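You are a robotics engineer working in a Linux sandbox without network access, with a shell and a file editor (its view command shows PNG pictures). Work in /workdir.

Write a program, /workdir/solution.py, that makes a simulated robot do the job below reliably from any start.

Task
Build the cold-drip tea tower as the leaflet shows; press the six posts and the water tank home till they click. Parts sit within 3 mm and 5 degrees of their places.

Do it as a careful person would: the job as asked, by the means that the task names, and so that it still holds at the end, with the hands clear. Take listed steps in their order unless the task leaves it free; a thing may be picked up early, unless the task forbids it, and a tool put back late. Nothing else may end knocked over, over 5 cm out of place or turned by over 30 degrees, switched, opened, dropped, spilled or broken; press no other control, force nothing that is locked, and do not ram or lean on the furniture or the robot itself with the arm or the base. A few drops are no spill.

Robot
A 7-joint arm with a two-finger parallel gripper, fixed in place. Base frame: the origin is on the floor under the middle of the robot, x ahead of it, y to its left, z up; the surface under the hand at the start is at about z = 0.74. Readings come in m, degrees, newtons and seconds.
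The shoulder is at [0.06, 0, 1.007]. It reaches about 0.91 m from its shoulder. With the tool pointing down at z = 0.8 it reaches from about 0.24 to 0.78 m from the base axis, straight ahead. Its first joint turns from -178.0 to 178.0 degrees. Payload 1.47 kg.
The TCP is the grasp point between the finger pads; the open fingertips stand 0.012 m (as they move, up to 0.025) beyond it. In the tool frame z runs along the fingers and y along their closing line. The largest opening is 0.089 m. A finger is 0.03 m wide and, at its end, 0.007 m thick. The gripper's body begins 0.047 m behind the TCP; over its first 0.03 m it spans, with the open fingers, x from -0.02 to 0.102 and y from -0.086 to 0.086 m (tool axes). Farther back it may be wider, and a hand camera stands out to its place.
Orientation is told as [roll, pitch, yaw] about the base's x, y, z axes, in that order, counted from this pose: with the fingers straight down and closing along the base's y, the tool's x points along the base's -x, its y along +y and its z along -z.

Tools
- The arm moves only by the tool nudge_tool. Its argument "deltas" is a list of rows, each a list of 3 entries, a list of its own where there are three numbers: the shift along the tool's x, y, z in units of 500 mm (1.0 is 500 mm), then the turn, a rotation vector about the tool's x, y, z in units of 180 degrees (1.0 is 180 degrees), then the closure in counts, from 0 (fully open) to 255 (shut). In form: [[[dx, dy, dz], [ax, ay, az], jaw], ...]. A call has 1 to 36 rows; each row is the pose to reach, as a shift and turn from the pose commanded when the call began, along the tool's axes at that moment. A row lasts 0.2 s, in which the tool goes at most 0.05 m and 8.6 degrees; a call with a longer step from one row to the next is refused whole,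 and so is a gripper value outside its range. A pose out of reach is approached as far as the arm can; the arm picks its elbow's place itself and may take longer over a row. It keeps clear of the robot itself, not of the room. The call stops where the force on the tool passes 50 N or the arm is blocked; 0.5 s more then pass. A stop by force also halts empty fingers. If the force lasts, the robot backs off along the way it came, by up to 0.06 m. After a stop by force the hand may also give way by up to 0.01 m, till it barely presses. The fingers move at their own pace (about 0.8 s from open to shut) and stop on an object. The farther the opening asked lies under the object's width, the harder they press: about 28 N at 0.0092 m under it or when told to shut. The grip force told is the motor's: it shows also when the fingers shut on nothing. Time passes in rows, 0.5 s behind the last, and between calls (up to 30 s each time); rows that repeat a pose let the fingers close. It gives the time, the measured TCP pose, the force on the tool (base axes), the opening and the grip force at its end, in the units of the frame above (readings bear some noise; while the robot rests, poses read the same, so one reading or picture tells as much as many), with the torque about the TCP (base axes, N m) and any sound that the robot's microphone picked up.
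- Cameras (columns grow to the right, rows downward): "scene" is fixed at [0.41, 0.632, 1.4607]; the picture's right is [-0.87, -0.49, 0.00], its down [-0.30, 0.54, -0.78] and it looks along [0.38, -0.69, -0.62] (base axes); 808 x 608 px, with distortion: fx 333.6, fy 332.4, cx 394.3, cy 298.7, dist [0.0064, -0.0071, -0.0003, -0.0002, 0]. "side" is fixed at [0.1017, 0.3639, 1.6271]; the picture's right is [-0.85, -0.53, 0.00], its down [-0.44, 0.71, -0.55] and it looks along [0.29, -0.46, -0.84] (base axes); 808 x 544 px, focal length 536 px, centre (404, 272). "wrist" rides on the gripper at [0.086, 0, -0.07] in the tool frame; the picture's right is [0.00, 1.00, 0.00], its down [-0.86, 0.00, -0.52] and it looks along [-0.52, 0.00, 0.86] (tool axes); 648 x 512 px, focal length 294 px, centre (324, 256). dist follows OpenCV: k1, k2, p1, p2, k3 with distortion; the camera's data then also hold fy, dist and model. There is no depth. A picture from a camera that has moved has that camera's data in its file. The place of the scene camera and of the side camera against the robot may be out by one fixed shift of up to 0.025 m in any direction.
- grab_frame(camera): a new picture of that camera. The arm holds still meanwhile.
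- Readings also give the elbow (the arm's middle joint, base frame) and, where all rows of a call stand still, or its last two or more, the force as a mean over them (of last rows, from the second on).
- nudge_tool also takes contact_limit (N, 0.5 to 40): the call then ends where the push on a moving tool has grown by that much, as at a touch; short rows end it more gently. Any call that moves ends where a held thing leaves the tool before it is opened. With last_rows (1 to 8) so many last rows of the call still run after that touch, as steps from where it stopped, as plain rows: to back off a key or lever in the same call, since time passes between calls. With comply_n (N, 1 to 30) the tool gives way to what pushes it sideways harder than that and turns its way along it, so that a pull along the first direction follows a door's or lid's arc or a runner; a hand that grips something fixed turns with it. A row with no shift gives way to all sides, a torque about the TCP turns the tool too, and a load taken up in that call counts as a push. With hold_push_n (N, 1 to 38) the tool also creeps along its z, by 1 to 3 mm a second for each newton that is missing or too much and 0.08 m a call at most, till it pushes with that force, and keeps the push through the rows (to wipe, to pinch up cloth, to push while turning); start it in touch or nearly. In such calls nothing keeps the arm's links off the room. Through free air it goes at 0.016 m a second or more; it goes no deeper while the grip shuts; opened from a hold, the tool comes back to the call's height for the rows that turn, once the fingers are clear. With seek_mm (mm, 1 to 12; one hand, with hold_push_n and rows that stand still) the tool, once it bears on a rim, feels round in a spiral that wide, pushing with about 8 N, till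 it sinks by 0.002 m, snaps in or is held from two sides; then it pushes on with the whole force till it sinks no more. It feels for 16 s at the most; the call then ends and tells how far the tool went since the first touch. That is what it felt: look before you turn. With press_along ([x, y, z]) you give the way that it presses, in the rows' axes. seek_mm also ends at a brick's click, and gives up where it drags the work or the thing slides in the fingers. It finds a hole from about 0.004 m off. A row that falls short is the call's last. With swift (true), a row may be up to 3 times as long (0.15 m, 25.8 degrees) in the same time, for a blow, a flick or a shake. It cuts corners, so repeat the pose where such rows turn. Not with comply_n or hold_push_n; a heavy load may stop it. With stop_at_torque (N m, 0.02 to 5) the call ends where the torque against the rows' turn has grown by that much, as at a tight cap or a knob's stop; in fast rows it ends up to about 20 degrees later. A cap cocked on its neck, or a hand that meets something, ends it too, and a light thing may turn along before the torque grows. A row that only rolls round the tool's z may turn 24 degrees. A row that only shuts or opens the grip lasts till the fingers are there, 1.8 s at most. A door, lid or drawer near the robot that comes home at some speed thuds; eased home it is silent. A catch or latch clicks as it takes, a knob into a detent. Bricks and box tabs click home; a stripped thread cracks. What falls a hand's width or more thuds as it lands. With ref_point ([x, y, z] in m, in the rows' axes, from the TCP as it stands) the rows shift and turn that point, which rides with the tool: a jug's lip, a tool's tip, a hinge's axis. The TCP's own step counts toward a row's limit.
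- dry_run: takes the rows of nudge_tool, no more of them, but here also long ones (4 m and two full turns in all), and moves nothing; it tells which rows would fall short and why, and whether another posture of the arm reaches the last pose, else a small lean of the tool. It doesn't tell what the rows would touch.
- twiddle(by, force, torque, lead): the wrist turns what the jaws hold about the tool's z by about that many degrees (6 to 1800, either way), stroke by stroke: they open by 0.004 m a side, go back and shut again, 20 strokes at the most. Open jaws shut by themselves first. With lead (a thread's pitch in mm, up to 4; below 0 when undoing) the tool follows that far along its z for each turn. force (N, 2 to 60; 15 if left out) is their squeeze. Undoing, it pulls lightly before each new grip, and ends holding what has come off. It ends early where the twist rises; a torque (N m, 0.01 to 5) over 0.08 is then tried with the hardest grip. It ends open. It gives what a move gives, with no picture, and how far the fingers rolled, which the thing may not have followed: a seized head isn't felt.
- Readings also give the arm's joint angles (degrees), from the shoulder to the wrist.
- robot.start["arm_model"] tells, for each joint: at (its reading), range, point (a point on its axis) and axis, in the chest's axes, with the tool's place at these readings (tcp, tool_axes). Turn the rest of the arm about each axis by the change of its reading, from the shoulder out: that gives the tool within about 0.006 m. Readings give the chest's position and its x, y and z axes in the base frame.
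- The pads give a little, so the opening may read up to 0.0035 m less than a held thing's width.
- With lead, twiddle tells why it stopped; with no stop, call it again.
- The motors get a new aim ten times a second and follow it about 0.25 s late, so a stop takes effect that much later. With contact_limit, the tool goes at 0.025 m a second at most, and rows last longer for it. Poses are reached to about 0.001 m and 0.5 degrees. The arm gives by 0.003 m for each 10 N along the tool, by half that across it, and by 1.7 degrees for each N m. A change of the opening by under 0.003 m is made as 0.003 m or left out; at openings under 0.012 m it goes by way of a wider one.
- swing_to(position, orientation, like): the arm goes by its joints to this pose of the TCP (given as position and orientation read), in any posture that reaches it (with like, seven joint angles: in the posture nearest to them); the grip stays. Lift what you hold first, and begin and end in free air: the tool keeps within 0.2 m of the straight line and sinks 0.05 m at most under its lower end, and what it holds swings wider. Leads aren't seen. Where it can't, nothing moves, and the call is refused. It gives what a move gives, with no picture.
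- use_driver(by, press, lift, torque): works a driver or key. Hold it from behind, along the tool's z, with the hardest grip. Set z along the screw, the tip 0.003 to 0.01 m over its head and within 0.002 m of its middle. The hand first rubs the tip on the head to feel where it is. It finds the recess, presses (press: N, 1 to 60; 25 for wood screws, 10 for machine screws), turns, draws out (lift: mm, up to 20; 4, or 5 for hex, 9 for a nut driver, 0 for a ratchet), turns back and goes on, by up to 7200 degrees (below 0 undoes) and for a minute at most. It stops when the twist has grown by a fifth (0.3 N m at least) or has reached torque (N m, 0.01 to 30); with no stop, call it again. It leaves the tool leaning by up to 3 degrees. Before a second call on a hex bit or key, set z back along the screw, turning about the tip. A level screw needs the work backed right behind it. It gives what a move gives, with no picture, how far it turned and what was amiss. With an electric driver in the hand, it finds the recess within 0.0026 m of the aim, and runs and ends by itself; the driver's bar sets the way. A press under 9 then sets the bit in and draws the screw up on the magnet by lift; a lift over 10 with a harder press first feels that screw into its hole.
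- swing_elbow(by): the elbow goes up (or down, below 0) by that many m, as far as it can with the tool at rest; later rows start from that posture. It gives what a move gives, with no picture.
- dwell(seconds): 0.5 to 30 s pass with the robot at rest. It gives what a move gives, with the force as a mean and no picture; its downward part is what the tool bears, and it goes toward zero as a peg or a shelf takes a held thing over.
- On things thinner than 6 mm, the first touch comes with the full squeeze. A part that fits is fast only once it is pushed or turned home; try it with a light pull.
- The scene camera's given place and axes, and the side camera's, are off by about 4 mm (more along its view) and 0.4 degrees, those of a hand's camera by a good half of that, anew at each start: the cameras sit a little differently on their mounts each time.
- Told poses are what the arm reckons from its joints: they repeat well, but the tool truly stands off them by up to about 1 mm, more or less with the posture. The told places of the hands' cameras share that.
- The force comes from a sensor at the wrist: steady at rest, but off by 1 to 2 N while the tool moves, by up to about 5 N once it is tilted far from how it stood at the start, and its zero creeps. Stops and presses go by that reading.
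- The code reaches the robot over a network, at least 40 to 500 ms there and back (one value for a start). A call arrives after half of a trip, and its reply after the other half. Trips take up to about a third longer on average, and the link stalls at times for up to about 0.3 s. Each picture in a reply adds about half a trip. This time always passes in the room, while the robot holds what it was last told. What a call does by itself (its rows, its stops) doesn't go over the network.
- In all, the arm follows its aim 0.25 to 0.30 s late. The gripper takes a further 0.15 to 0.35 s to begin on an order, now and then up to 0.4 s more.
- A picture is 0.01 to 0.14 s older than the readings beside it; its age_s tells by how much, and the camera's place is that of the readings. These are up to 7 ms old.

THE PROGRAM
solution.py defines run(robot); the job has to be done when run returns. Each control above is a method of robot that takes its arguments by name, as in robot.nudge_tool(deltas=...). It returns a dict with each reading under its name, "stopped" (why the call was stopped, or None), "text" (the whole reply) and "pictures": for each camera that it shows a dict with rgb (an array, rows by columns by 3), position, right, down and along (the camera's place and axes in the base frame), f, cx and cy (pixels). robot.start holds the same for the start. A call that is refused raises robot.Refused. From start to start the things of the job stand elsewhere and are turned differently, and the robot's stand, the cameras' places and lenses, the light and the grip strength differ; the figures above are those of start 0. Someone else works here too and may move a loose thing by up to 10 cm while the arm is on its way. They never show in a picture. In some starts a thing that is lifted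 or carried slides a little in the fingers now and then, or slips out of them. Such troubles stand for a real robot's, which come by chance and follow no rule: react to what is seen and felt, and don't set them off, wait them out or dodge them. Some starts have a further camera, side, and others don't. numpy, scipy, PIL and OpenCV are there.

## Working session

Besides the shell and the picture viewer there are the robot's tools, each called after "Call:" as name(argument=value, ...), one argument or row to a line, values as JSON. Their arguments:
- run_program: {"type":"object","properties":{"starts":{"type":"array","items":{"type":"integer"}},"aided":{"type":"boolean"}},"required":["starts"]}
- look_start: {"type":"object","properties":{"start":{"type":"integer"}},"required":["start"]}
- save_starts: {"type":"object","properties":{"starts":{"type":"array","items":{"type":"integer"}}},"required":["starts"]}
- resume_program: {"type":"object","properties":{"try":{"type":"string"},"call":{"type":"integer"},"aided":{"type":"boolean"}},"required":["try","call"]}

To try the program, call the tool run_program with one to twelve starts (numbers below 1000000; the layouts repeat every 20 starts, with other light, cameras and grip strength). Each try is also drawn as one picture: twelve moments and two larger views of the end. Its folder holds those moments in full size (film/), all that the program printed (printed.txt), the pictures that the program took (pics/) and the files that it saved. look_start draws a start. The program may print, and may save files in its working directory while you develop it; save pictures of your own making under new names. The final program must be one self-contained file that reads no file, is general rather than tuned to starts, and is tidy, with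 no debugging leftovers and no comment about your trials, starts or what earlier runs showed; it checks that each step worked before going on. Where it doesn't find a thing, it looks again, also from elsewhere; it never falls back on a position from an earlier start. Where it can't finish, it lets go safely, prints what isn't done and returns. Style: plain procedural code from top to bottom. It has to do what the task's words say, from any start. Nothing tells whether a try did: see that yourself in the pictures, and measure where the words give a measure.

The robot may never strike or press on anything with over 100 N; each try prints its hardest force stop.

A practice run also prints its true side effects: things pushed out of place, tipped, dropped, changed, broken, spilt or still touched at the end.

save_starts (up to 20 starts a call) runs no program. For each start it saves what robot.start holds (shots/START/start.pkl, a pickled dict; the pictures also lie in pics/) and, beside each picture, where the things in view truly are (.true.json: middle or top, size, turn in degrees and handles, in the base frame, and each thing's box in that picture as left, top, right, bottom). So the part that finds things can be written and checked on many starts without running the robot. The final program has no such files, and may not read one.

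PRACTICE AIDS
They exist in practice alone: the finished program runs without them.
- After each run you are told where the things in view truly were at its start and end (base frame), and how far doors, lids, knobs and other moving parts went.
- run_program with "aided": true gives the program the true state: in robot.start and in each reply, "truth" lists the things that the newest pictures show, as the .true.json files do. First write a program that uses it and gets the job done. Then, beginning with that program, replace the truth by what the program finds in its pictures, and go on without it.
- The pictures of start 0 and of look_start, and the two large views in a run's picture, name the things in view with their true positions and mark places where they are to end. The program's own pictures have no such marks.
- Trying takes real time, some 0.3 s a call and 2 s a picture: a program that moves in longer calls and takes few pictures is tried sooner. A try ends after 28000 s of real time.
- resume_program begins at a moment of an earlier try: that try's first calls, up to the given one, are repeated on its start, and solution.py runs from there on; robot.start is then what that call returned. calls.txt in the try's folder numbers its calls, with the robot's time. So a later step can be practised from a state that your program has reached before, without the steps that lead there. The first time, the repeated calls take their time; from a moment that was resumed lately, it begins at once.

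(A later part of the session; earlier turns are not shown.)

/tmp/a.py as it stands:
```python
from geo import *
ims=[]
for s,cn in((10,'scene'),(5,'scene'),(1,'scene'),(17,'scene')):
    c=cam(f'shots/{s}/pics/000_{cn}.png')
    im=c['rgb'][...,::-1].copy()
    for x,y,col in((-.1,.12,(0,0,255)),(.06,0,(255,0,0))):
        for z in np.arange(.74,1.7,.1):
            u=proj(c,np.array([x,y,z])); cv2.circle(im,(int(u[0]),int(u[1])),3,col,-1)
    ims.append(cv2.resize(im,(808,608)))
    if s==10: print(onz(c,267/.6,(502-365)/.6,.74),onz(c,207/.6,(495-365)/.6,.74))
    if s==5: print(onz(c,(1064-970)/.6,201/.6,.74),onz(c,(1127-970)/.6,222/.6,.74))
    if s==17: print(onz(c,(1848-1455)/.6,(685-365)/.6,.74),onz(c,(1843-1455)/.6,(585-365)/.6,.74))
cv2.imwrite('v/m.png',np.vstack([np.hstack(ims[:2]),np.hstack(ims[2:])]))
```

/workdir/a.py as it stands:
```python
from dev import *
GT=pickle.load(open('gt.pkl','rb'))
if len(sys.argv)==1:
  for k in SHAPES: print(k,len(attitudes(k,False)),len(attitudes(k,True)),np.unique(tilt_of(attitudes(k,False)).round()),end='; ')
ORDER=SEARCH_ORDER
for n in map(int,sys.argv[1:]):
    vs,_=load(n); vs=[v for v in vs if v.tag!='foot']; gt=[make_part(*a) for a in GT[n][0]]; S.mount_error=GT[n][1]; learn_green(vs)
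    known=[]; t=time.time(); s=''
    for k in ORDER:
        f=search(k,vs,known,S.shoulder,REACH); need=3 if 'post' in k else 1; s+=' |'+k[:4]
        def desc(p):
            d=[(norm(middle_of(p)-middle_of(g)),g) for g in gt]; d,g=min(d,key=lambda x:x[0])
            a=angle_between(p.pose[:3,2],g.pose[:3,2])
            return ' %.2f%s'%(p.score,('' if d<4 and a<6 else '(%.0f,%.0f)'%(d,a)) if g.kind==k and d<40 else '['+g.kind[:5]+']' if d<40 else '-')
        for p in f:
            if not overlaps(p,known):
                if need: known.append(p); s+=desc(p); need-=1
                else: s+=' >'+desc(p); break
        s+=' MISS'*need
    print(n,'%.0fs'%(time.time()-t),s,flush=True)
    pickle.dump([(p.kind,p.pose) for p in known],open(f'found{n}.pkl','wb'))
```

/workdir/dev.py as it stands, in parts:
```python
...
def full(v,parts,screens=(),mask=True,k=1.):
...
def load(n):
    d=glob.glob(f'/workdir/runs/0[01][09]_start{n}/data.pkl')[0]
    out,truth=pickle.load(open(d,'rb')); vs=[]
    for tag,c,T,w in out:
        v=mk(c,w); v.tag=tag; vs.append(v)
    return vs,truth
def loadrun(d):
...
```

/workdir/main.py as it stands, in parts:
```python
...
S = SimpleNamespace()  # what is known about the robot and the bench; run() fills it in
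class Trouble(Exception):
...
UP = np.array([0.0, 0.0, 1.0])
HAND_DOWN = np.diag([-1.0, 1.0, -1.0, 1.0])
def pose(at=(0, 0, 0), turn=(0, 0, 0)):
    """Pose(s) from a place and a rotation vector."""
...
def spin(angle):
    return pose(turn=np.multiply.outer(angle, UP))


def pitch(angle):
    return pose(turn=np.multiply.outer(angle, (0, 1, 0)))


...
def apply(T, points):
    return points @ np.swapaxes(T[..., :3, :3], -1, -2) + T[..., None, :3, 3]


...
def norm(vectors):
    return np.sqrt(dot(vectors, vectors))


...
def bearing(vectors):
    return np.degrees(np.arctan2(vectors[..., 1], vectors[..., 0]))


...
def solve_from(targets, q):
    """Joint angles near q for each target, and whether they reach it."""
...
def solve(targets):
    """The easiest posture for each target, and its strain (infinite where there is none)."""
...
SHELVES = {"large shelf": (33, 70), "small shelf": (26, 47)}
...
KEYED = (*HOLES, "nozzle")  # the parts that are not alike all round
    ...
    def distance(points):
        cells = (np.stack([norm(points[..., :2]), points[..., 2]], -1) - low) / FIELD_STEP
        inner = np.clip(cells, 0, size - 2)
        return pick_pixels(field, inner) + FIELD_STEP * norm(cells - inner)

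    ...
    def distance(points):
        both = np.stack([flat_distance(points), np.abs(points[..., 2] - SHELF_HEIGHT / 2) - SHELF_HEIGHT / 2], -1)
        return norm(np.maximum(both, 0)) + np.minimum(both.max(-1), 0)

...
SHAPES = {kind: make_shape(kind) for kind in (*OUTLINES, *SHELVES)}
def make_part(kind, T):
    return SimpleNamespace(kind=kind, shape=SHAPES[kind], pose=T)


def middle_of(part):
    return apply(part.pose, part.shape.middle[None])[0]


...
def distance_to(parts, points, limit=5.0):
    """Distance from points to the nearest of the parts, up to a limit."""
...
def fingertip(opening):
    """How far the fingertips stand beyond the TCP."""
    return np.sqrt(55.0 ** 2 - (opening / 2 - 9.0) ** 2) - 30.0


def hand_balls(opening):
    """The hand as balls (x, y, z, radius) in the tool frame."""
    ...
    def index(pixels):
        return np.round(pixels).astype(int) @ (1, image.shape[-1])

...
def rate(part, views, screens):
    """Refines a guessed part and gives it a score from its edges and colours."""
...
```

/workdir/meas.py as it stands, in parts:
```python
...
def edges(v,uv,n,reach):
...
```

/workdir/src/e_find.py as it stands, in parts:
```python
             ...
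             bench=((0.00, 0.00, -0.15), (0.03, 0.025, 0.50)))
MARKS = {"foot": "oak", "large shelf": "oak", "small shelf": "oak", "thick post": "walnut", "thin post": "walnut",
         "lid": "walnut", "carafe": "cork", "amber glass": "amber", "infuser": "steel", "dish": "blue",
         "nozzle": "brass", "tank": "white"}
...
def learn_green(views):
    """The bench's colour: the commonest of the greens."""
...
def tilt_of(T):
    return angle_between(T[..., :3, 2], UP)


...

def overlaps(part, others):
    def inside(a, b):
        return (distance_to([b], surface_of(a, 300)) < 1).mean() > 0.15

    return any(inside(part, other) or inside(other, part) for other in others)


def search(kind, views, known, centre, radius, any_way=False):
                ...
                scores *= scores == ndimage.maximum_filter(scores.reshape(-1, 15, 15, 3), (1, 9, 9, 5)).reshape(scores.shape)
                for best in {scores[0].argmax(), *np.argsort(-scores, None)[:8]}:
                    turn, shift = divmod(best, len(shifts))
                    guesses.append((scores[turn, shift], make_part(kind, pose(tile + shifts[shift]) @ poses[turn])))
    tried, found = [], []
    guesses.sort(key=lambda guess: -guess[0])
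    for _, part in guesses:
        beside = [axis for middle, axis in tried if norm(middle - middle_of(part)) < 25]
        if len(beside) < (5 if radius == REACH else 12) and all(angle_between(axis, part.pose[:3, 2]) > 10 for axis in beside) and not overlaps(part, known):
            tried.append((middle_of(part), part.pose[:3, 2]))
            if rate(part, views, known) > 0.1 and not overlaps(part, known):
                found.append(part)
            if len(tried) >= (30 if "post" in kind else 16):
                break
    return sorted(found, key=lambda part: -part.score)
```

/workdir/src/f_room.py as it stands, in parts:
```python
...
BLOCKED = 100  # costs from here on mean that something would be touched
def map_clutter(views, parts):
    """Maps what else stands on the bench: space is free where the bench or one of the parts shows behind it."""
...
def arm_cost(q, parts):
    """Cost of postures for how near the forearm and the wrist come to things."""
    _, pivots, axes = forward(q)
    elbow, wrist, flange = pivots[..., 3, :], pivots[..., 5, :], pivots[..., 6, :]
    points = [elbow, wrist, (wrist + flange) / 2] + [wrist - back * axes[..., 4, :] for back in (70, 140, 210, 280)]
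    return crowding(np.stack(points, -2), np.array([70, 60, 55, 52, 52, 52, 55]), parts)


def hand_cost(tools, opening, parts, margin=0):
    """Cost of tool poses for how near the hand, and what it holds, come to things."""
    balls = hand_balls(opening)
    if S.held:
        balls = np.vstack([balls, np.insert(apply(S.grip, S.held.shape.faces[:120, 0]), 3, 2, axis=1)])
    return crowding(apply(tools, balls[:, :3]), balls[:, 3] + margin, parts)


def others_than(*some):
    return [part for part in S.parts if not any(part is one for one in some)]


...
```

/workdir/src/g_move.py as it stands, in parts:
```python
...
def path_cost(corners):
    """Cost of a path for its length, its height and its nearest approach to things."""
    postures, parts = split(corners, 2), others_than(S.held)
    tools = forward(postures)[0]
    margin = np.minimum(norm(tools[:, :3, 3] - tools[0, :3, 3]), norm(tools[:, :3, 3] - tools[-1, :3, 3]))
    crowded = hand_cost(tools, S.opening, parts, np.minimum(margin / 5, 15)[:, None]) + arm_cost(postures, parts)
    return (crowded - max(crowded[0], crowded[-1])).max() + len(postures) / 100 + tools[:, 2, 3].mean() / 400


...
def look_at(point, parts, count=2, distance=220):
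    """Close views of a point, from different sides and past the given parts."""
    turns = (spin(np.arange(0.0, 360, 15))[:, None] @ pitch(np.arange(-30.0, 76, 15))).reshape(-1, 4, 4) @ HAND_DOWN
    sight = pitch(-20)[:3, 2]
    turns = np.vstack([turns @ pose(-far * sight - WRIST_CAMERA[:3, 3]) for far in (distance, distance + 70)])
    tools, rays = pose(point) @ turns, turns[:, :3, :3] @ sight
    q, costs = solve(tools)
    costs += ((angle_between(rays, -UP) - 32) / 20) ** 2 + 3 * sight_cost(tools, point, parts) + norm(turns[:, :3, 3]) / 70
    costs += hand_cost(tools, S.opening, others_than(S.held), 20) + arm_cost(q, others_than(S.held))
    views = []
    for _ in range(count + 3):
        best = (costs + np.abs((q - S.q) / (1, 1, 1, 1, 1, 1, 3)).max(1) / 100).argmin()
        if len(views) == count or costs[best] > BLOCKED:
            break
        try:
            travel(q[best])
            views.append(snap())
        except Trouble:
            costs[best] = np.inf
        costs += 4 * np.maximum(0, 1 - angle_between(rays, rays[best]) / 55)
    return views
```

View /workdir/v/m.png

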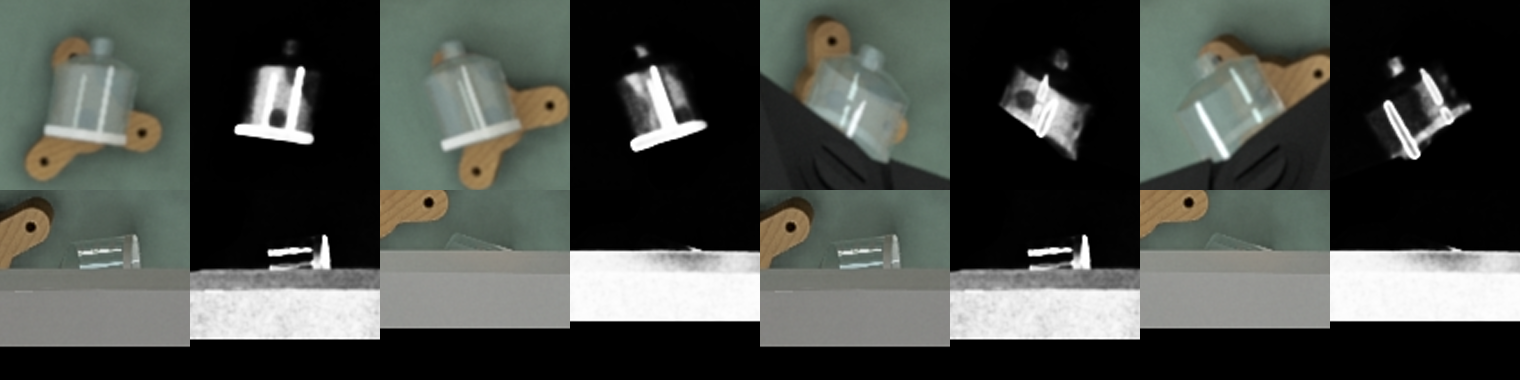

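```bash
cd /workdir; python - <<'E'
s=open('src/e_find.py').read()
s=s.replace("def overlaps(part, others):","def overlaps(part, others, share=0.15):").replace(".mean() > 0.15\n",".mean() > share\n")
s=s.replace("for axis in beside) and not overlaps(part, known):","for axis in beside) and not overlaps(part, known, 0.35):")
open('src/e_find.py','w').write(s)
s=open('src/f_room.py').read()
s=s.replace('''def hand_cost(tools, opening, parts, margin=0):
    """Cost of tool poses for how near the hand, and what it holds, come to things."""
    balls = hand_balls(opening)
    if S.held:
        balls = np.vstack([balls, np.insert(apply(S.grip, S.held.shape.faces[:120, 0]), 3, 2, axis=1)])
''','''def hand_cost(tools, opening, parts, margin=0, held=None):
    """Cost of tool poses for how near the hand, and a held part, come to things."""
    balls = hand_balls(opening)
    if held:
        balls = np.vstack([balls, np.insert(apply(S.grip, held.shape.faces[:200, 0]), 3, 1, axis=1)])
''')
open('src/f_room.py','w').write(s)
s=open('src/g_move.py').read()
s=s.replace("np.minimum(margin / 5, 15)[:, None])","np.minimum(margin / 5, 15)[:, None], S.held)").replace("others_than(S.held), 20) +","others_than(S.held), 20, S.held) +")
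open('src/g_move.py','w').write(s)
E
cat > src/i_plan.py <<'E'


# ---------------------------------------------------------------- planning grasps

# Where the fingers take a part: its width there, the distance from its axis,
# and pairs of a height and how far the fingertips reach past that point.
GRIPS = {
    "carafe": (53, 0, [(38, 10)]),
    "thick post": (21, 0, [(90, 14)]),
    "thin post": (15, 0, [(78, 14)]),
    "large shelf": (28, 50, [(8, 5), (13, 5)]),
    "small shelf": (28, 44, [(8, 5), (13, 5)]),
    "amber glass": (52, 0, [(57, 12), (62, 6)]),
    "infuser": (54, 0, [(42, 5), (45, 3)]),
    "dish": (54, 0, [(13, 4), (16, 3)]),
    "nozzle": (30, 0, [(35, 9), (38, 5), (41, 4)]),
    "tank": (58, 0, [(47, 16), (58, 10)]),
    "lid": (17.5, 0, [(22, 7), (25, 4)]),
}
GAPS = (22, 10)  # by how much the open hand is wider than the part, with room and without
BACK = 55  # from how far the hand comes in
ALL_ROUND = spin(np.arange(0.0, 360, 15))
THREE_WAYS = spin(np.array([0.0, 120, 240]))


def grasps_of(kind):
    """Tool poses in a part's frame from which the hand can close on it, and their costs."""
    width, offset, holds = GRIPS[kind]
    turns = spin(np.array([0.0, 180])) if kind in SHELVES else ALL_ROUND if kind == "nozzle" else ALL_ROUND[:1]
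    grasps = np.array([pose((offset, 0, height)) @ turn @ pitch(tilt) @ HAND_DOWN @ pose((depth - fingertip(width)) * UP)
                       for height, depth in holds for turn in turns for tilt in range(-135, 136, 15)])
    costs = np.repeat(np.arange(len(holds)) * 0.8, len(grasps) / len(holds)) + (180 - tilt_of(grasps)) / 30
    for opening, back in ((width + 2, 0), (width + GAPS[1], 10), (width + GAPS[1], 25)):
        balls = hand_balls(opening)
        gaps = SHAPES[kind].distance(apply(grasps @ pose(-back * UP), balls[:, :3])) - balls[:, 3]
        costs += BLOCKED * (gaps.min(1) < 0)
    if kind == "nozzle":
        costs += np.abs(grasps[:, 0, 1])
    return grasps[costs < BLOCKED], costs[costs < BLOCKED]


def same_poses(kind):
    """Turns that leave a part looking the same."""
    return THREE_WAYS if kind in SHELVES else ALL_ROUND[:1] if kind == "nozzle" else ALL_ROUND


def access(tools, width, parts, lift):
    """For tool poses of any leading shape: the cost of closing or opening the hand there, coming in from behind
    and lifting by so much; the posture; and the opening to come in with."""
    shape, tools = tools.shape[:-2], tools.reshape(-1, 4, 4)
    costs, postures, openings = np.full(len(tools), np.inf), np.zeros((len(tools), 7)), np.zeros(len(tools))
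    usable = np.flatnonzero((tools[:, 2, 2] < 0.1) & (hand_cost(tools, width, []) < BLOCKED))
    if len(usable):
        q, cost = solve(tools[usable])
        usable, q, cost = usable[cost < np.inf], q[cost < np.inf], cost[cost < np.inf]
    if len(usable):
        tools = tools[usable]
        for away in (tools @ pose(-BACK * UP), pose(lift * UP) @ tools):
            other, reached = solve_from(away, q)
            cost += np.where(reached, np.abs(other - q).max(1) / 40, np.inf)
        ways = [np.max([hand_cost(tools @ pose(-back * UP), width + gap, parts) for back in (0, 20, BACK)], 0) for gap in GAPS]
        ways[1] += 1.5
        lifted = np.max([hand_cost(pose(height * UP) @ tools, width, parts) for height in (0, lift / 2, lift)], 0)
        costs[usable] = cost + arm_cost(q, parts) + np.maximum(np.min(ways, 0), lifted)
        postures[usable], openings[usable] = q, width + np.take(GAPS, np.argmin(ways, 0))
    return costs.reshape(shape), postures.reshape(*shape, 7), openings.reshape(shape)


def goals_of(step):
    """The poses that a step's part may have in the tower."""
    return S.parts[0].pose @ step.place @ (THREE_WAYS if step.kind in KEYED else ALL_ROUND)


def resting_places(part):
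    """Poses in which a part may be put aside on clear patches of the bench, each with its like poses."""
    spots = S.spots[::3, ::3]
    room = np.minimum(S.room[::3, ::3], distance_to(others_than(part), spots + 15 * UP, 150.0)) - part.shape.radius
    costs = np.abs(norm((spots - S.shoulder)[..., :2]) - 480) / 3 - np.minimum(room, 60) + norm(spots - middle_of(part)) / 20
    costs[room < 15] = np.inf
    if part.kind in ("tank", "thick post", "thin post"):
        turns = ALL_ROUND[::2] @ pitch(90)
    elif part.kind == "nozzle":
        turns = np.vstack([ALL_ROUND[::2] @ pitch(90) @ spin(side) for side in (70, -70)])
    else:
        turns = ALL_ROUND[:8:2] if part.kind in SHELVES else ALL_ROUND[:1]
    turns = turns @ pose(-part.shape.middle)
    turns[:, 2, 3] -= apply(turns, part.shape.edges[:, 0])[..., 2].min(1)
    for _ in range(3):
        if costs.min() < np.inf:
            spot = spots.reshape(-1, 3)[costs.argmin()]
            costs[norm(spots - spot) < 100] = np.inf
            yield (pose(spot) @ turns)[:, None] @ same_poses(part.kind)


def plan(part, step, parts, aside=False):
    """The best way to take a part, past the given ones: straight to its place, or else aside for a new grasp."""
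    width = GRIPS[part.kind][0]
    grasps, grasp_costs = grasps_of(part.kind)
    starts = part.pose @ same_poses(part.kind)
    taking, postures, openings = access(starts[:, None] @ grasps, width, parts, 40)
    first = taking.min(0) + grasp_costs / 3
    last = access(goals_of(step)[:, None] @ grasps, width, parts, step.depth + 30)[0].min(0) + grasp_costs
    options = [(BLOCKED * aside + first + last, None)]
    if options[0][0].min() > 15 and first.min() < BLOCKED:
        useful = np.minimum(first, last) < BLOCKED
        for rests in resting_places(part):
            resting = np.full((len(rests), len(grasps)), np.inf)
            resting[:, useful] = access(rests[:, :, None] @ grasps[useful], width, parts, 40)[0].min(1)
            totals = 6 + first + resting + (resting + last).min(1, keepdims=True)
            best = totals.min(1).argmin()
            options.append((totals[best], rests[best]))
    totals, rest = min(options, key=lambda option: option[0].min())
    grasp = totals.argmin()
    start = taking[:, grasp].argmin()
    return SimpleNamespace(cost=totals[grasp], start=starts[start], grasp=grasps[grasp], rest=rest,
                           posture=postures[start, grasp], opening=openings[start, grasp])
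E
cat > src/j_work.py <<'E'


# ---------------------------------------------------------------- building

def make_step(kind, place, depth, base, span, clicks=False):
    return SimpleNamespace(kind=kind, place=place, depth=depth, base=base, span=span, clicks=clicks)


# The leaflet's steps: the part, its place in the foot's frame, how deep it goes in, what takes it,
# the opening with which the fingertips can press on its top, and whether it clicks.
STEPS = [
    make_step("carafe", pose(15 * UP), 7, "foot", 33),
    *(make_step("thick post", turn @ pose((68, 0, 11.8)), 10.2, "foot", 0, True) for turn in THREE_WAYS),
    make_step("large shelf", pose(120.6 * UP), 13.2, "thick post", 38),
    make_step("amber glass", pose(113.4 * UP), 22.2, "large shelf", 42),
    make_step("infuser", pose(148 * UP), 35.4, "amber glass", 44),
    make_step("dish", pose(187.7 * UP), 7.3, "infuser", 45),
    *(make_step("thin post", turn @ pose((46, 0, 125)), 10.6, "large shelf", 0, True) for turn in THREE_WAYS),
    make_step("small shelf", pose(217.8 * UP), 13.2, "thin post", 24),
    make_step("nozzle", pose(211.6 * UP) @ spin(60), 21.2, "small shelf", 17),
    make_step("tank", pose(241.4 * UP), 12.2, "nozzle", 48, True),
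    make_step("lid", pose(304.3 * UP), 7.1, "tank", 0),
]
E
cat > a2.py <<'E'
from dev import *
GT=pickle.load(open('gt.pkl','rb'))
for n in map(int,sys.argv[1:]):
    vs,_=load(n); S.mount_error=GT[n][1]; learn_green(vs); S.table=739.8
    f=[make_part(*a) for a in pickle.load(open(f'found{n}.pkl','rb'))]
    S.parts=f; map_clutter(vs,f); placed=[f[0]]; s=''; t=time.time()
    for step in STEPS:
        p=[p for p in others_than(*placed) if p.kind==step.kind][0]
        pl=plan(p,step,others_than(p))
        s+=' %s %.1f/%.0f%s%s'%(step.kind[:4],pl.cost,180-tilt_of(pl.grasp),'' if pl.rest is None else ' REST','' if pl.opening>GRIPS[p.kind][0]+15 else ' N')
        p.pose=f[0].pose@step.place; placed.append(p)
    print(n,'%.0fs'%(time.time()-t),s,flush=True)
E
export OMP_NUM_THREADS=1 OPENBLAS_NUM_THREADS=1;  (python a.py 30 35 20 21 > o1.txt &  python a.py 32 39 22 27 28 > o2.txt; wait); cat o1.txt o2.txt | cut -c1-400;  python a2.py 30 31
```

```text
30 56s  |foot 0.71 > 0.21- |larg 0.62 > 0.25[small] |smal 0.49 > 0.24- |lid 0.65 > 0.36- |thic 0.59 0.54 0.53 > 0.33- |thin 0.50 0.50 0.47 > 0.34- |infu 0.59 > 0.29[tank] |nozz 0.66 > 0.29- |tank 0.49(1,27) > 0.25- |dish 0.78 > 0.18- |ambe 0.53 > 0.44- |cara 0.32 > 0.22-
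35 55s  |foot 0.75 > 0.25[large] |larg 0.66 > 0.38[small] |smal 0.71 > 0.23- |lid 0.71 > 0.30- |thic 0.64 0.63 0.57 > 0.34[thin ] |thin 0.63 0.60 0.54 > 0.36- |infu 0.71 > 0.24- |nozz 0.74 > 0.25- |tank 0.56 > 0.27- |dish 0.79 |ambe 0.57 > 0.43- |cara 0.35 > 0.23-
20 53s  |foot 0.69 > 0.27- |larg 0.69 > 0.40[small] |smal 0.72 > 0.27- |lid 0.56 > 0.36- |thic 0.66 0.59 0.52 > 0.39- |thin 0.69 0.67 0.59 > 0.36- |infu 0.60 > 0.40(25,82) |nozz 0.54(9,46) > 0.25- |tank 0.44 > 0.23- |dish 0.75 > 0.56(21,4) |ambe 0.58 > 0.44- |cara 0.47 > 0.27-
21 49s  |foot 0.70 > 0.23- |larg 0.66 > 0.35[small] |smal 0.70 > 0.24- |lid 0.68 > 0.29- |thic 0.63 0.59 0.57 > 0.30[thin ] |thin 0.56 0.55 0.54 > 0.28- |infu 0.62 > 0.43(27,180) |nozz 0.70 > 0.28- |tank 0.52 > 0.24- |dish 0.74 > 0.31(29,5) |ambe 0.55 > 0.40- |cara 0.33 > 0.23-
32 61s  |foot 0.78 > 0.23- |larg 0.66 > 0.36[small] |smal 0.70 > 0.23- |lid 0.70 > 0.33- |thic 0.62 0.56 0.54 > 0.32- |thin 0.54 0.51 0.50 > 0.33- |infu 0.69 > 0.37(23,76) |nozz 0.69 > 0.29- |tank 0.53 > 0.21- |dish 0.75 > 0.37(25,8) |ambe 0.56 > 0.38- |cara 0.38 > 0.23-
39 53s  |foot 0.76 > 0.21- |larg 0.69 > 0.35[small] |smal 0.68 > 0.24- |lid 0.68 > 0.35- |thic 0.60 0.58 0.57 > 0.28- |thin 0.53 0.52 0.47 > 0.31- |infu 0.63 > 0.36- |nozz 0.68 > 0.24- |tank 0.52 > 0.25- |dish 0.76 > 0.38(19,156) |ambe 0.54 > 0.42- |cara 0.34 > 0.22-
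22 52s  |foot 0.71 > 0.27- |larg 0.68 > 0.33[small] |smal 0.62 > 0.27- |lid 0.36- > 0.30- |thic 0.57 0.56 0.49 > 0.32- |thin 0.56 0.55 0.43 > 0.30- |infu 0.59 > 0.38(21,88) |nozz 0.75 > 0.29- |tank 0.57 > 0.24- |dish 0.80 |ambe 0.46 > 0.42- |cara 0.25- > 0.22-
27 53s  |foot 0.79 > 0.23[large] |larg 0.67 > 0.34[small] |smal 0.63 > 0.29- |lid 0.74 > 0.35- |thic 0.71 0.61 0.55 > 0.30[thin ] |thin 0.73 0.59 0.54 > 0.32- |infu 0.64 > 0.26- |nozz 0.72 > 0.26- |tank 0.42 > 0.23- |dish 0.71 > 0.18- |ambe 0.55 > 0.49- |cara 0.35 > 0.22-
28 51s  |foot 0.79 > 0.26- |larg 0.72 > 0.38[small] |smal 0.73 > 0.27- |lid 0.70 > 0.36- |thic 0.72 0.68 0.58 > 0.39[thin ] |thin 0.67 0.67 0.61 > 0.34- |infu 0.63 > 0.29[tank] |nozz 0.74 > 0.33- |tank 0.56 > 0.25- |dish 0.79 > 0.27(20,169) |ambe 0.57 > 0.48- |cara 0.40 > 0.17-
30 12s  cara 0.9/0 thic 1.0/0 thic 1.0/0 thic 0.7/0 larg 1.2/0 ambe inf/135 infu 2.0/0 dish 2.4/0 thin 2.5/0 thin 2.5/0 thin 2.4/0 smal 2.1/0 nozz inf/135 N tank 2.4/30 lid 1.7/0
31 12s  cara 2.1/15 thic 1.1/0 thic 1.3/0 thic 0.9/0 larg 1.2/0 ambe 2.0/15 infu 2.0/0 dish 2.2/0 thin 2.6/0 thin 3.2/0 thin 2.9/0 smal 1.3/0 nozz 2.0/0 tank 9.0/90 lid 1.7/0
```

```bash
cd /workdir; export OMP_NUM_THREADS=1 OPENBLAS_NUM_THREADS=1;  (python a2.py 32 33 34 35 36 37 38 39 20 > o1.txt 2>&1 &  python a2.py 21 22 23 24 25 26 27 28 29 > o2.txt 2>&1; wait); cat o1.txt o2.txt | sed 's/\/0//g'
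```

```text
32 11s  cara 1.4 thic 1.1 thic 1.3 thic 0.9 larg 1.2 ambe 3.6/45 infu 2.9/15 dish 2.2 thin 3.1 thin 3.1/15 thin 2.8 smal 1.3 nozz 3.1/15 tank 3.3/45 lid 1.4
33 11s  cara 0.8 thic 1.0 thic 1.0 thic 0.7 larg 1.2 ambe 1.4/15 infu 2.0 dish 2.2 thin 2.5 thin 2.5 thin 2.5 smal 1.4 nozz 4.8/30 tank 5.5/75 lid 3.1/15
34 12s  cara 1.2 thic 1.1 thic 1.1 thic 0.8 larg 1.2 ambe 0.8 infu 1.9 dish 105.2 thin 2.6 thin 2.6 thin 2.6 smal 1.2 nozz 4.7/30 tank 1.9/15 lid 1.4
35 12s  cara 1.6/15 thic 1.0 thic 0.9 thic 0.8 larg 1.3 ambe 0.8 infu 2.9/15 dish 2.3 thin 2.5 thin 2.5 thin 2.5 smal 1.4 nozz 1.8 tank 4.0/60 lid 1.5
36 12s  cara 1.0 thic 1.0 thic 1.2 thic 0.8 larg 1.2 ambe 0.8 infu 4.0/30 dish 2.4 thin 2.6 thin 2.5 thin 2.7 smal 1.3 nozz 1.8 tank 4.0/60 lid 1.2
37 12s  cara 0.7 thic 1.0 thic 1.1 thic 0.7 larg 1.2 ambe 2.4/30 infu 2.0 dish 2.2 thin 2.4 thin 2.5 thin 2.4 smal 1.2 nozz 1.7 tank 0.9 lid 1.3
38 12s  cara 0.8 thic 1.0 thic 1.0 thic 0.7 larg 1.2 ambe 0.8 infu 1.9 dish 2.3 thin 2.5 thin 2.5 thin 2.4 smal 1.3 nozz 3.9/15 tank 3.0/45 lid 1.5
39 12s  cara 0.9 thic 1.3 thic 1.0 thic 0.7 larg 1.2 ambe 0.7 infu 2.0 dish 2.2 thin 3.3/15 thin 2.5 thin 2.5 smal 1.6 nozz 1.7 tank 3.0/45 lid 1.6
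20 12s  cara 2.3/15 thic 1.5 thic 1.6 thic 1.0 larg 1.3 ambe 0.8 infu 2.0 dish 2.2 thin 3.1 thin 3.5/15 thin 3.2/15 smal 1.3 nozz 4.6/30 tank 3.9/60 lid 1.8
21 12s  cara 0.9 thic 1.0 thic 1.1 thic 0.8 larg 1.2 ambe 0.8 infu 2.0 dish 2.2 thin 2.5 thin 2.5 thin 2.5 smal 1.3 nozz 1.7 tank 4.5/75 lid 1.3
22 13s  cara inf/135 thic 1.1 thic 1.2 thic 0.8 larg 1.2 ambe 1.6/15 infu 2.0 dish 3.5/15 thin 2.6 thin 2.5 thin 2.6 smal 1.9 nozz 2.4 tank 5.7/75 lid inf N
23 12s  cara 0.8 thic 1.0 thic 1.0 thic 0.7 larg 1.2 ambe 1.5/15 infu 2.1 dish 2.3 thin 2.5 thin 2.4 thin 2.4 smal 1.4 nozz 1.7 tank 1.0 lid 1.5
24 11s  cara 0.9 thic 1.0 thic 1.0 thic 0.8 larg 1.2 ambe 0.8 infu 2.9/15 dish inf/135 N thin 2.5 thin 2.5 thin 2.5 smal 1.3 nozz 9.7/90 tank 8.7/90 lid 1.4
25 12s  cara 0.8 thic 1.1 thic 1.2 thic 0.7 larg 1.2 ambe 7.0/90 infu 2.9/15 dish 3.4/15 thin 2.5 thin 2.5 thin 2.5 smal 1.4 nozz 1.6 tank 6.9/90 lid 2.2
26 12s  cara 0.9 thic 1.0 thic 1.0 thic 0.7 larg 1.2 ambe 0.9 infu 5.3/45 dish 2.2 thin 2.5 thin 2.5 thin 2.4 smal 1.2 nozz 4.7/30 tank 2.4/30 lid 1.3
27 11s  cara 1.6/15 thic 1.1 thic 1.1 thic 0.8 larg 1.2 ambe 0.8 infu 2.0 dish 2.2 thin 2.6 thin 2.5 thin 2.8 smal 1.4 nozz 3.1/15 tank 3.2/30 lid 3.5/15
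28 11s  cara 0.7 thic 1.1 thic 1.0 thic 0.7 larg 1.2 ambe 1.4/15 infu 2.1 dish 2.2 thin 2.9/15 thin 2.4 thin 2.5 smal 1.4 nozz 3.9/15 tank 2.9/30 lid 3.0/15
29 11s  cara 1.7/15 thic 1.2 thic 0.9 thic 0.8 larg 1.2 ambe 0.8 infu 5.4/45 dish 105.2 thin 3.0 thin 2.9 thin 217.5/90 N smal 1.4 nozz 2.4 tank 3.0/45 lid inf N
```

```bash
cd /workdir; cat > a3.py <<'E'
from dev import *
get,L=loadrun('011_start50')
map_clutter([get(n) for n in range(17)],S.parts)
for kind in ('amber glass','nozzle'):
    p=[p for p in S.parts if p.kind==kind][0]
    if kind=='nozzle': rate(p,[get(61),get(62)],[])
    az=bearing(middle_of(p)-S.shoulder); print(kind,'axis rel',bearing(p.pose[:3,2])-az,'x',(spin(-az)@p.pose)[:3,0],norm((middle_of(p)-S.shoulder)[:2]))
    g,c=grasps_of(kind); tools=((p.pose@same_poses(kind))[:,None]@g).reshape(-1,4,4); w=GRIPS[kind][0]
    a=(tools[:,2,2]<.1); b=a&(hand_cost(tools,w,[])<BLOCKED); b2=b&(hand_cost(tools,w+10,[])<BLOCKED); q,cc=solve(tools); print(len(tools),a.sum(),b.sum(),b2.sum(),(b&(cc<99)).sum(),(b2&(cc<99)).sum())
    for lim in (25,20):
        S.limits[3,0]=lim;  q,cc=solve(tools); print(lim,(b&(cc<99)).sum(),(b2&(cc<99)).sum())
    S.limits[3,0]=32
    co=access(tools,w,others_than(p),40)[0]; print(np.sort(co)[:10])
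E
python a3.py
```

```text
amber glass axis rel 8.134601231047338 x [-0.14  0.99  0.  ] 765.7908695915195
912 524 87 83 23 21
25 23 21
20 23 21
[0.5  0.51 0.59 0.6  0.8  1.26 1.29 2.27 4.26 7.96]
nozzle axis rel -7.491230013608092 x [ 0.13  0.91 -0.4 ] 850.9499063416546
782 478 20 20 0 0
25 0 0
20 0 0
[inf inf inf inf inf inf inf inf inf inf]
```

```bash
cd /workdir; python - <<'E'
s=open('src/i_plan.py').read()
a=s.index('    grasps = np.array([pose((offset'); b=s.index('    for opening, back in')
s=s[:a]+'''    choices = [(rank, side, pose((offset, 0, height)) @ turn @ pitch(tilt) @ HAND_DOWN @ pose((side, 0, depth - fingertip(width))))
               for rank, (height, depth) in enumerate(holds) for side in ((0, -10, 10) if rank else (0,))
               for turn in turns for tilt in range(-165, 166, 15)]
    ranks, sides, grasps = map(np.array, zip(*choices))
    costs = ranks + np.abs(sides) / 4 + (180 - tilt_of(grasps)) / 30
'''+s[b:]
s=s.replace('"carafe": (53, 0, [(38, 10)])','"carafe": (53, 0, [(38, 10), (36, 5)])').replace("[(90, 14)]","[(90, 14), (70, 5)]").replace("[(78, 14)]","[(78, 14), (64, 5)]").replace("[(35, 9), (38, 5), (41, 4)]","[(35, 9), (38, 5)]")
a=s.index('    if part.kind in ("tank", "thick post"'); b=s.index('    turns = turns @ pose(-part.shape.middle)')
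s=s[:a]+'''    turns = [ALL_ROUND[:8:2] if part.kind in SHELVES else ALL_ROUND[:1]] if part.kind in STANDS else []
    if part.kind in LIES:
        turns += [ALL_ROUND[::2] @ pitch(90) @ spin(knob) for knob in ((70, -70) if part.kind == "nozzle" else (0,))]
    turns = np.vstack(turns)
'''+s[b:]
s=s.replace('''GAPS = (22''','''STANDS = (*SHELVES, "carafe", "amber glass", "infuser", "dish", "lid")  # how a part may be put aside
LIES = ("carafe", "amber glass", "infuser", "thick post", "thin post", "nozzle", "tank")
GAPS = (22''')
s=s.replace("totals = 6 + first + resting + (resting + last).min(1, keepdims=True)","totals = 6 + first + resting + (resting + last).min(1, keepdims=True) + tilt_of(rests[:, :1]) / 45")
open('src/i_plan.py','w').write(s)
E
cat > a3.py <<'E'
from dev import *
get,L=loadrun('011_start50')
map_clutter([get(n) for n in range(17)],S.parts)
for kind in ('amber glass','nozzle'):
    p=[p for p in S.parts if p.kind==kind][0]
    if kind=='nozzle': rate(p,[get(61),get(62)],[])
    g,c=grasps_of(kind); tools=((p.pose@same_poses(kind))[:,None]@g).reshape(-1,4,4); w=GRIPS[kind][0]
    a=(tools[:,2,2]<.1); b=a&(hand_cost(tools,w,[])<BLOCKED); b2=b&(hand_cost(tools,w+10,[])<BLOCKED); q,cc=solve(tools); print(len(tools),a.sum(),b.sum(),b2.sum(),(b&(cc<99)).sum(),(b2&(cc<99)).sum())
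    co=access(tools,w,others_than(p),40)[0]; print(np.sort(co)[:10])
    t=time.time(); pl=plan(p,[s for s in STEPS if s.kind==kind][0],others_than(p)); print(time.time()-t,pl.cost,pl.grasp,pl.posture,pl.opening,None if pl.rest is None else pl.rest[0])
E
python a3.py
```

```text
2040 1167 211 207 64 62
[0.38 0.5  0.51 0.54 0.59 0.6  0.69 0.74 0.79 0.8 ]
11.942113399505615 13.082323646746906 [[ 0.26  0.   -0.97  9.96]
 [ 0.    1.    0.    0.  ]
 [ 0.97  0.    0.26 54.33]
 [ 0.    0.    0.    1.  ]] [ 26.22  70.33   0.23  43.03   2.83  50.7  -10.09] 74.0 [[ -0.    -0.    -1.   491.96]
 [  0.    -1.     0.   272.  ]
 [ -1.     0.     0.   766.1 ]
 [  0.     0.     0.     1.  ]]
1290 792 65 50 8 6
[ 27.75 112.39 113.27 126.95 131.94 169.02 169.44 274.93    inf    inf]
5.727109909057617 44.79324280218217 [[ -0.35  -0.87   0.35 -10.49]
 [  0.61  -0.5   -0.61  18.17]
 [  0.71   0.     0.71  31.16]
 [  0.     0.     0.     1.  ]] [25.14 76.85 -0.84 47.95 -2.58  8.89 12.68] 52.0 [[  0.    -0.     1.   616.37]
 [  0.94   0.34   0.   104.  ]
 [ -0.34   0.94   0.   755.  ]
 [  0.     0.     0.     1.  ]]
```

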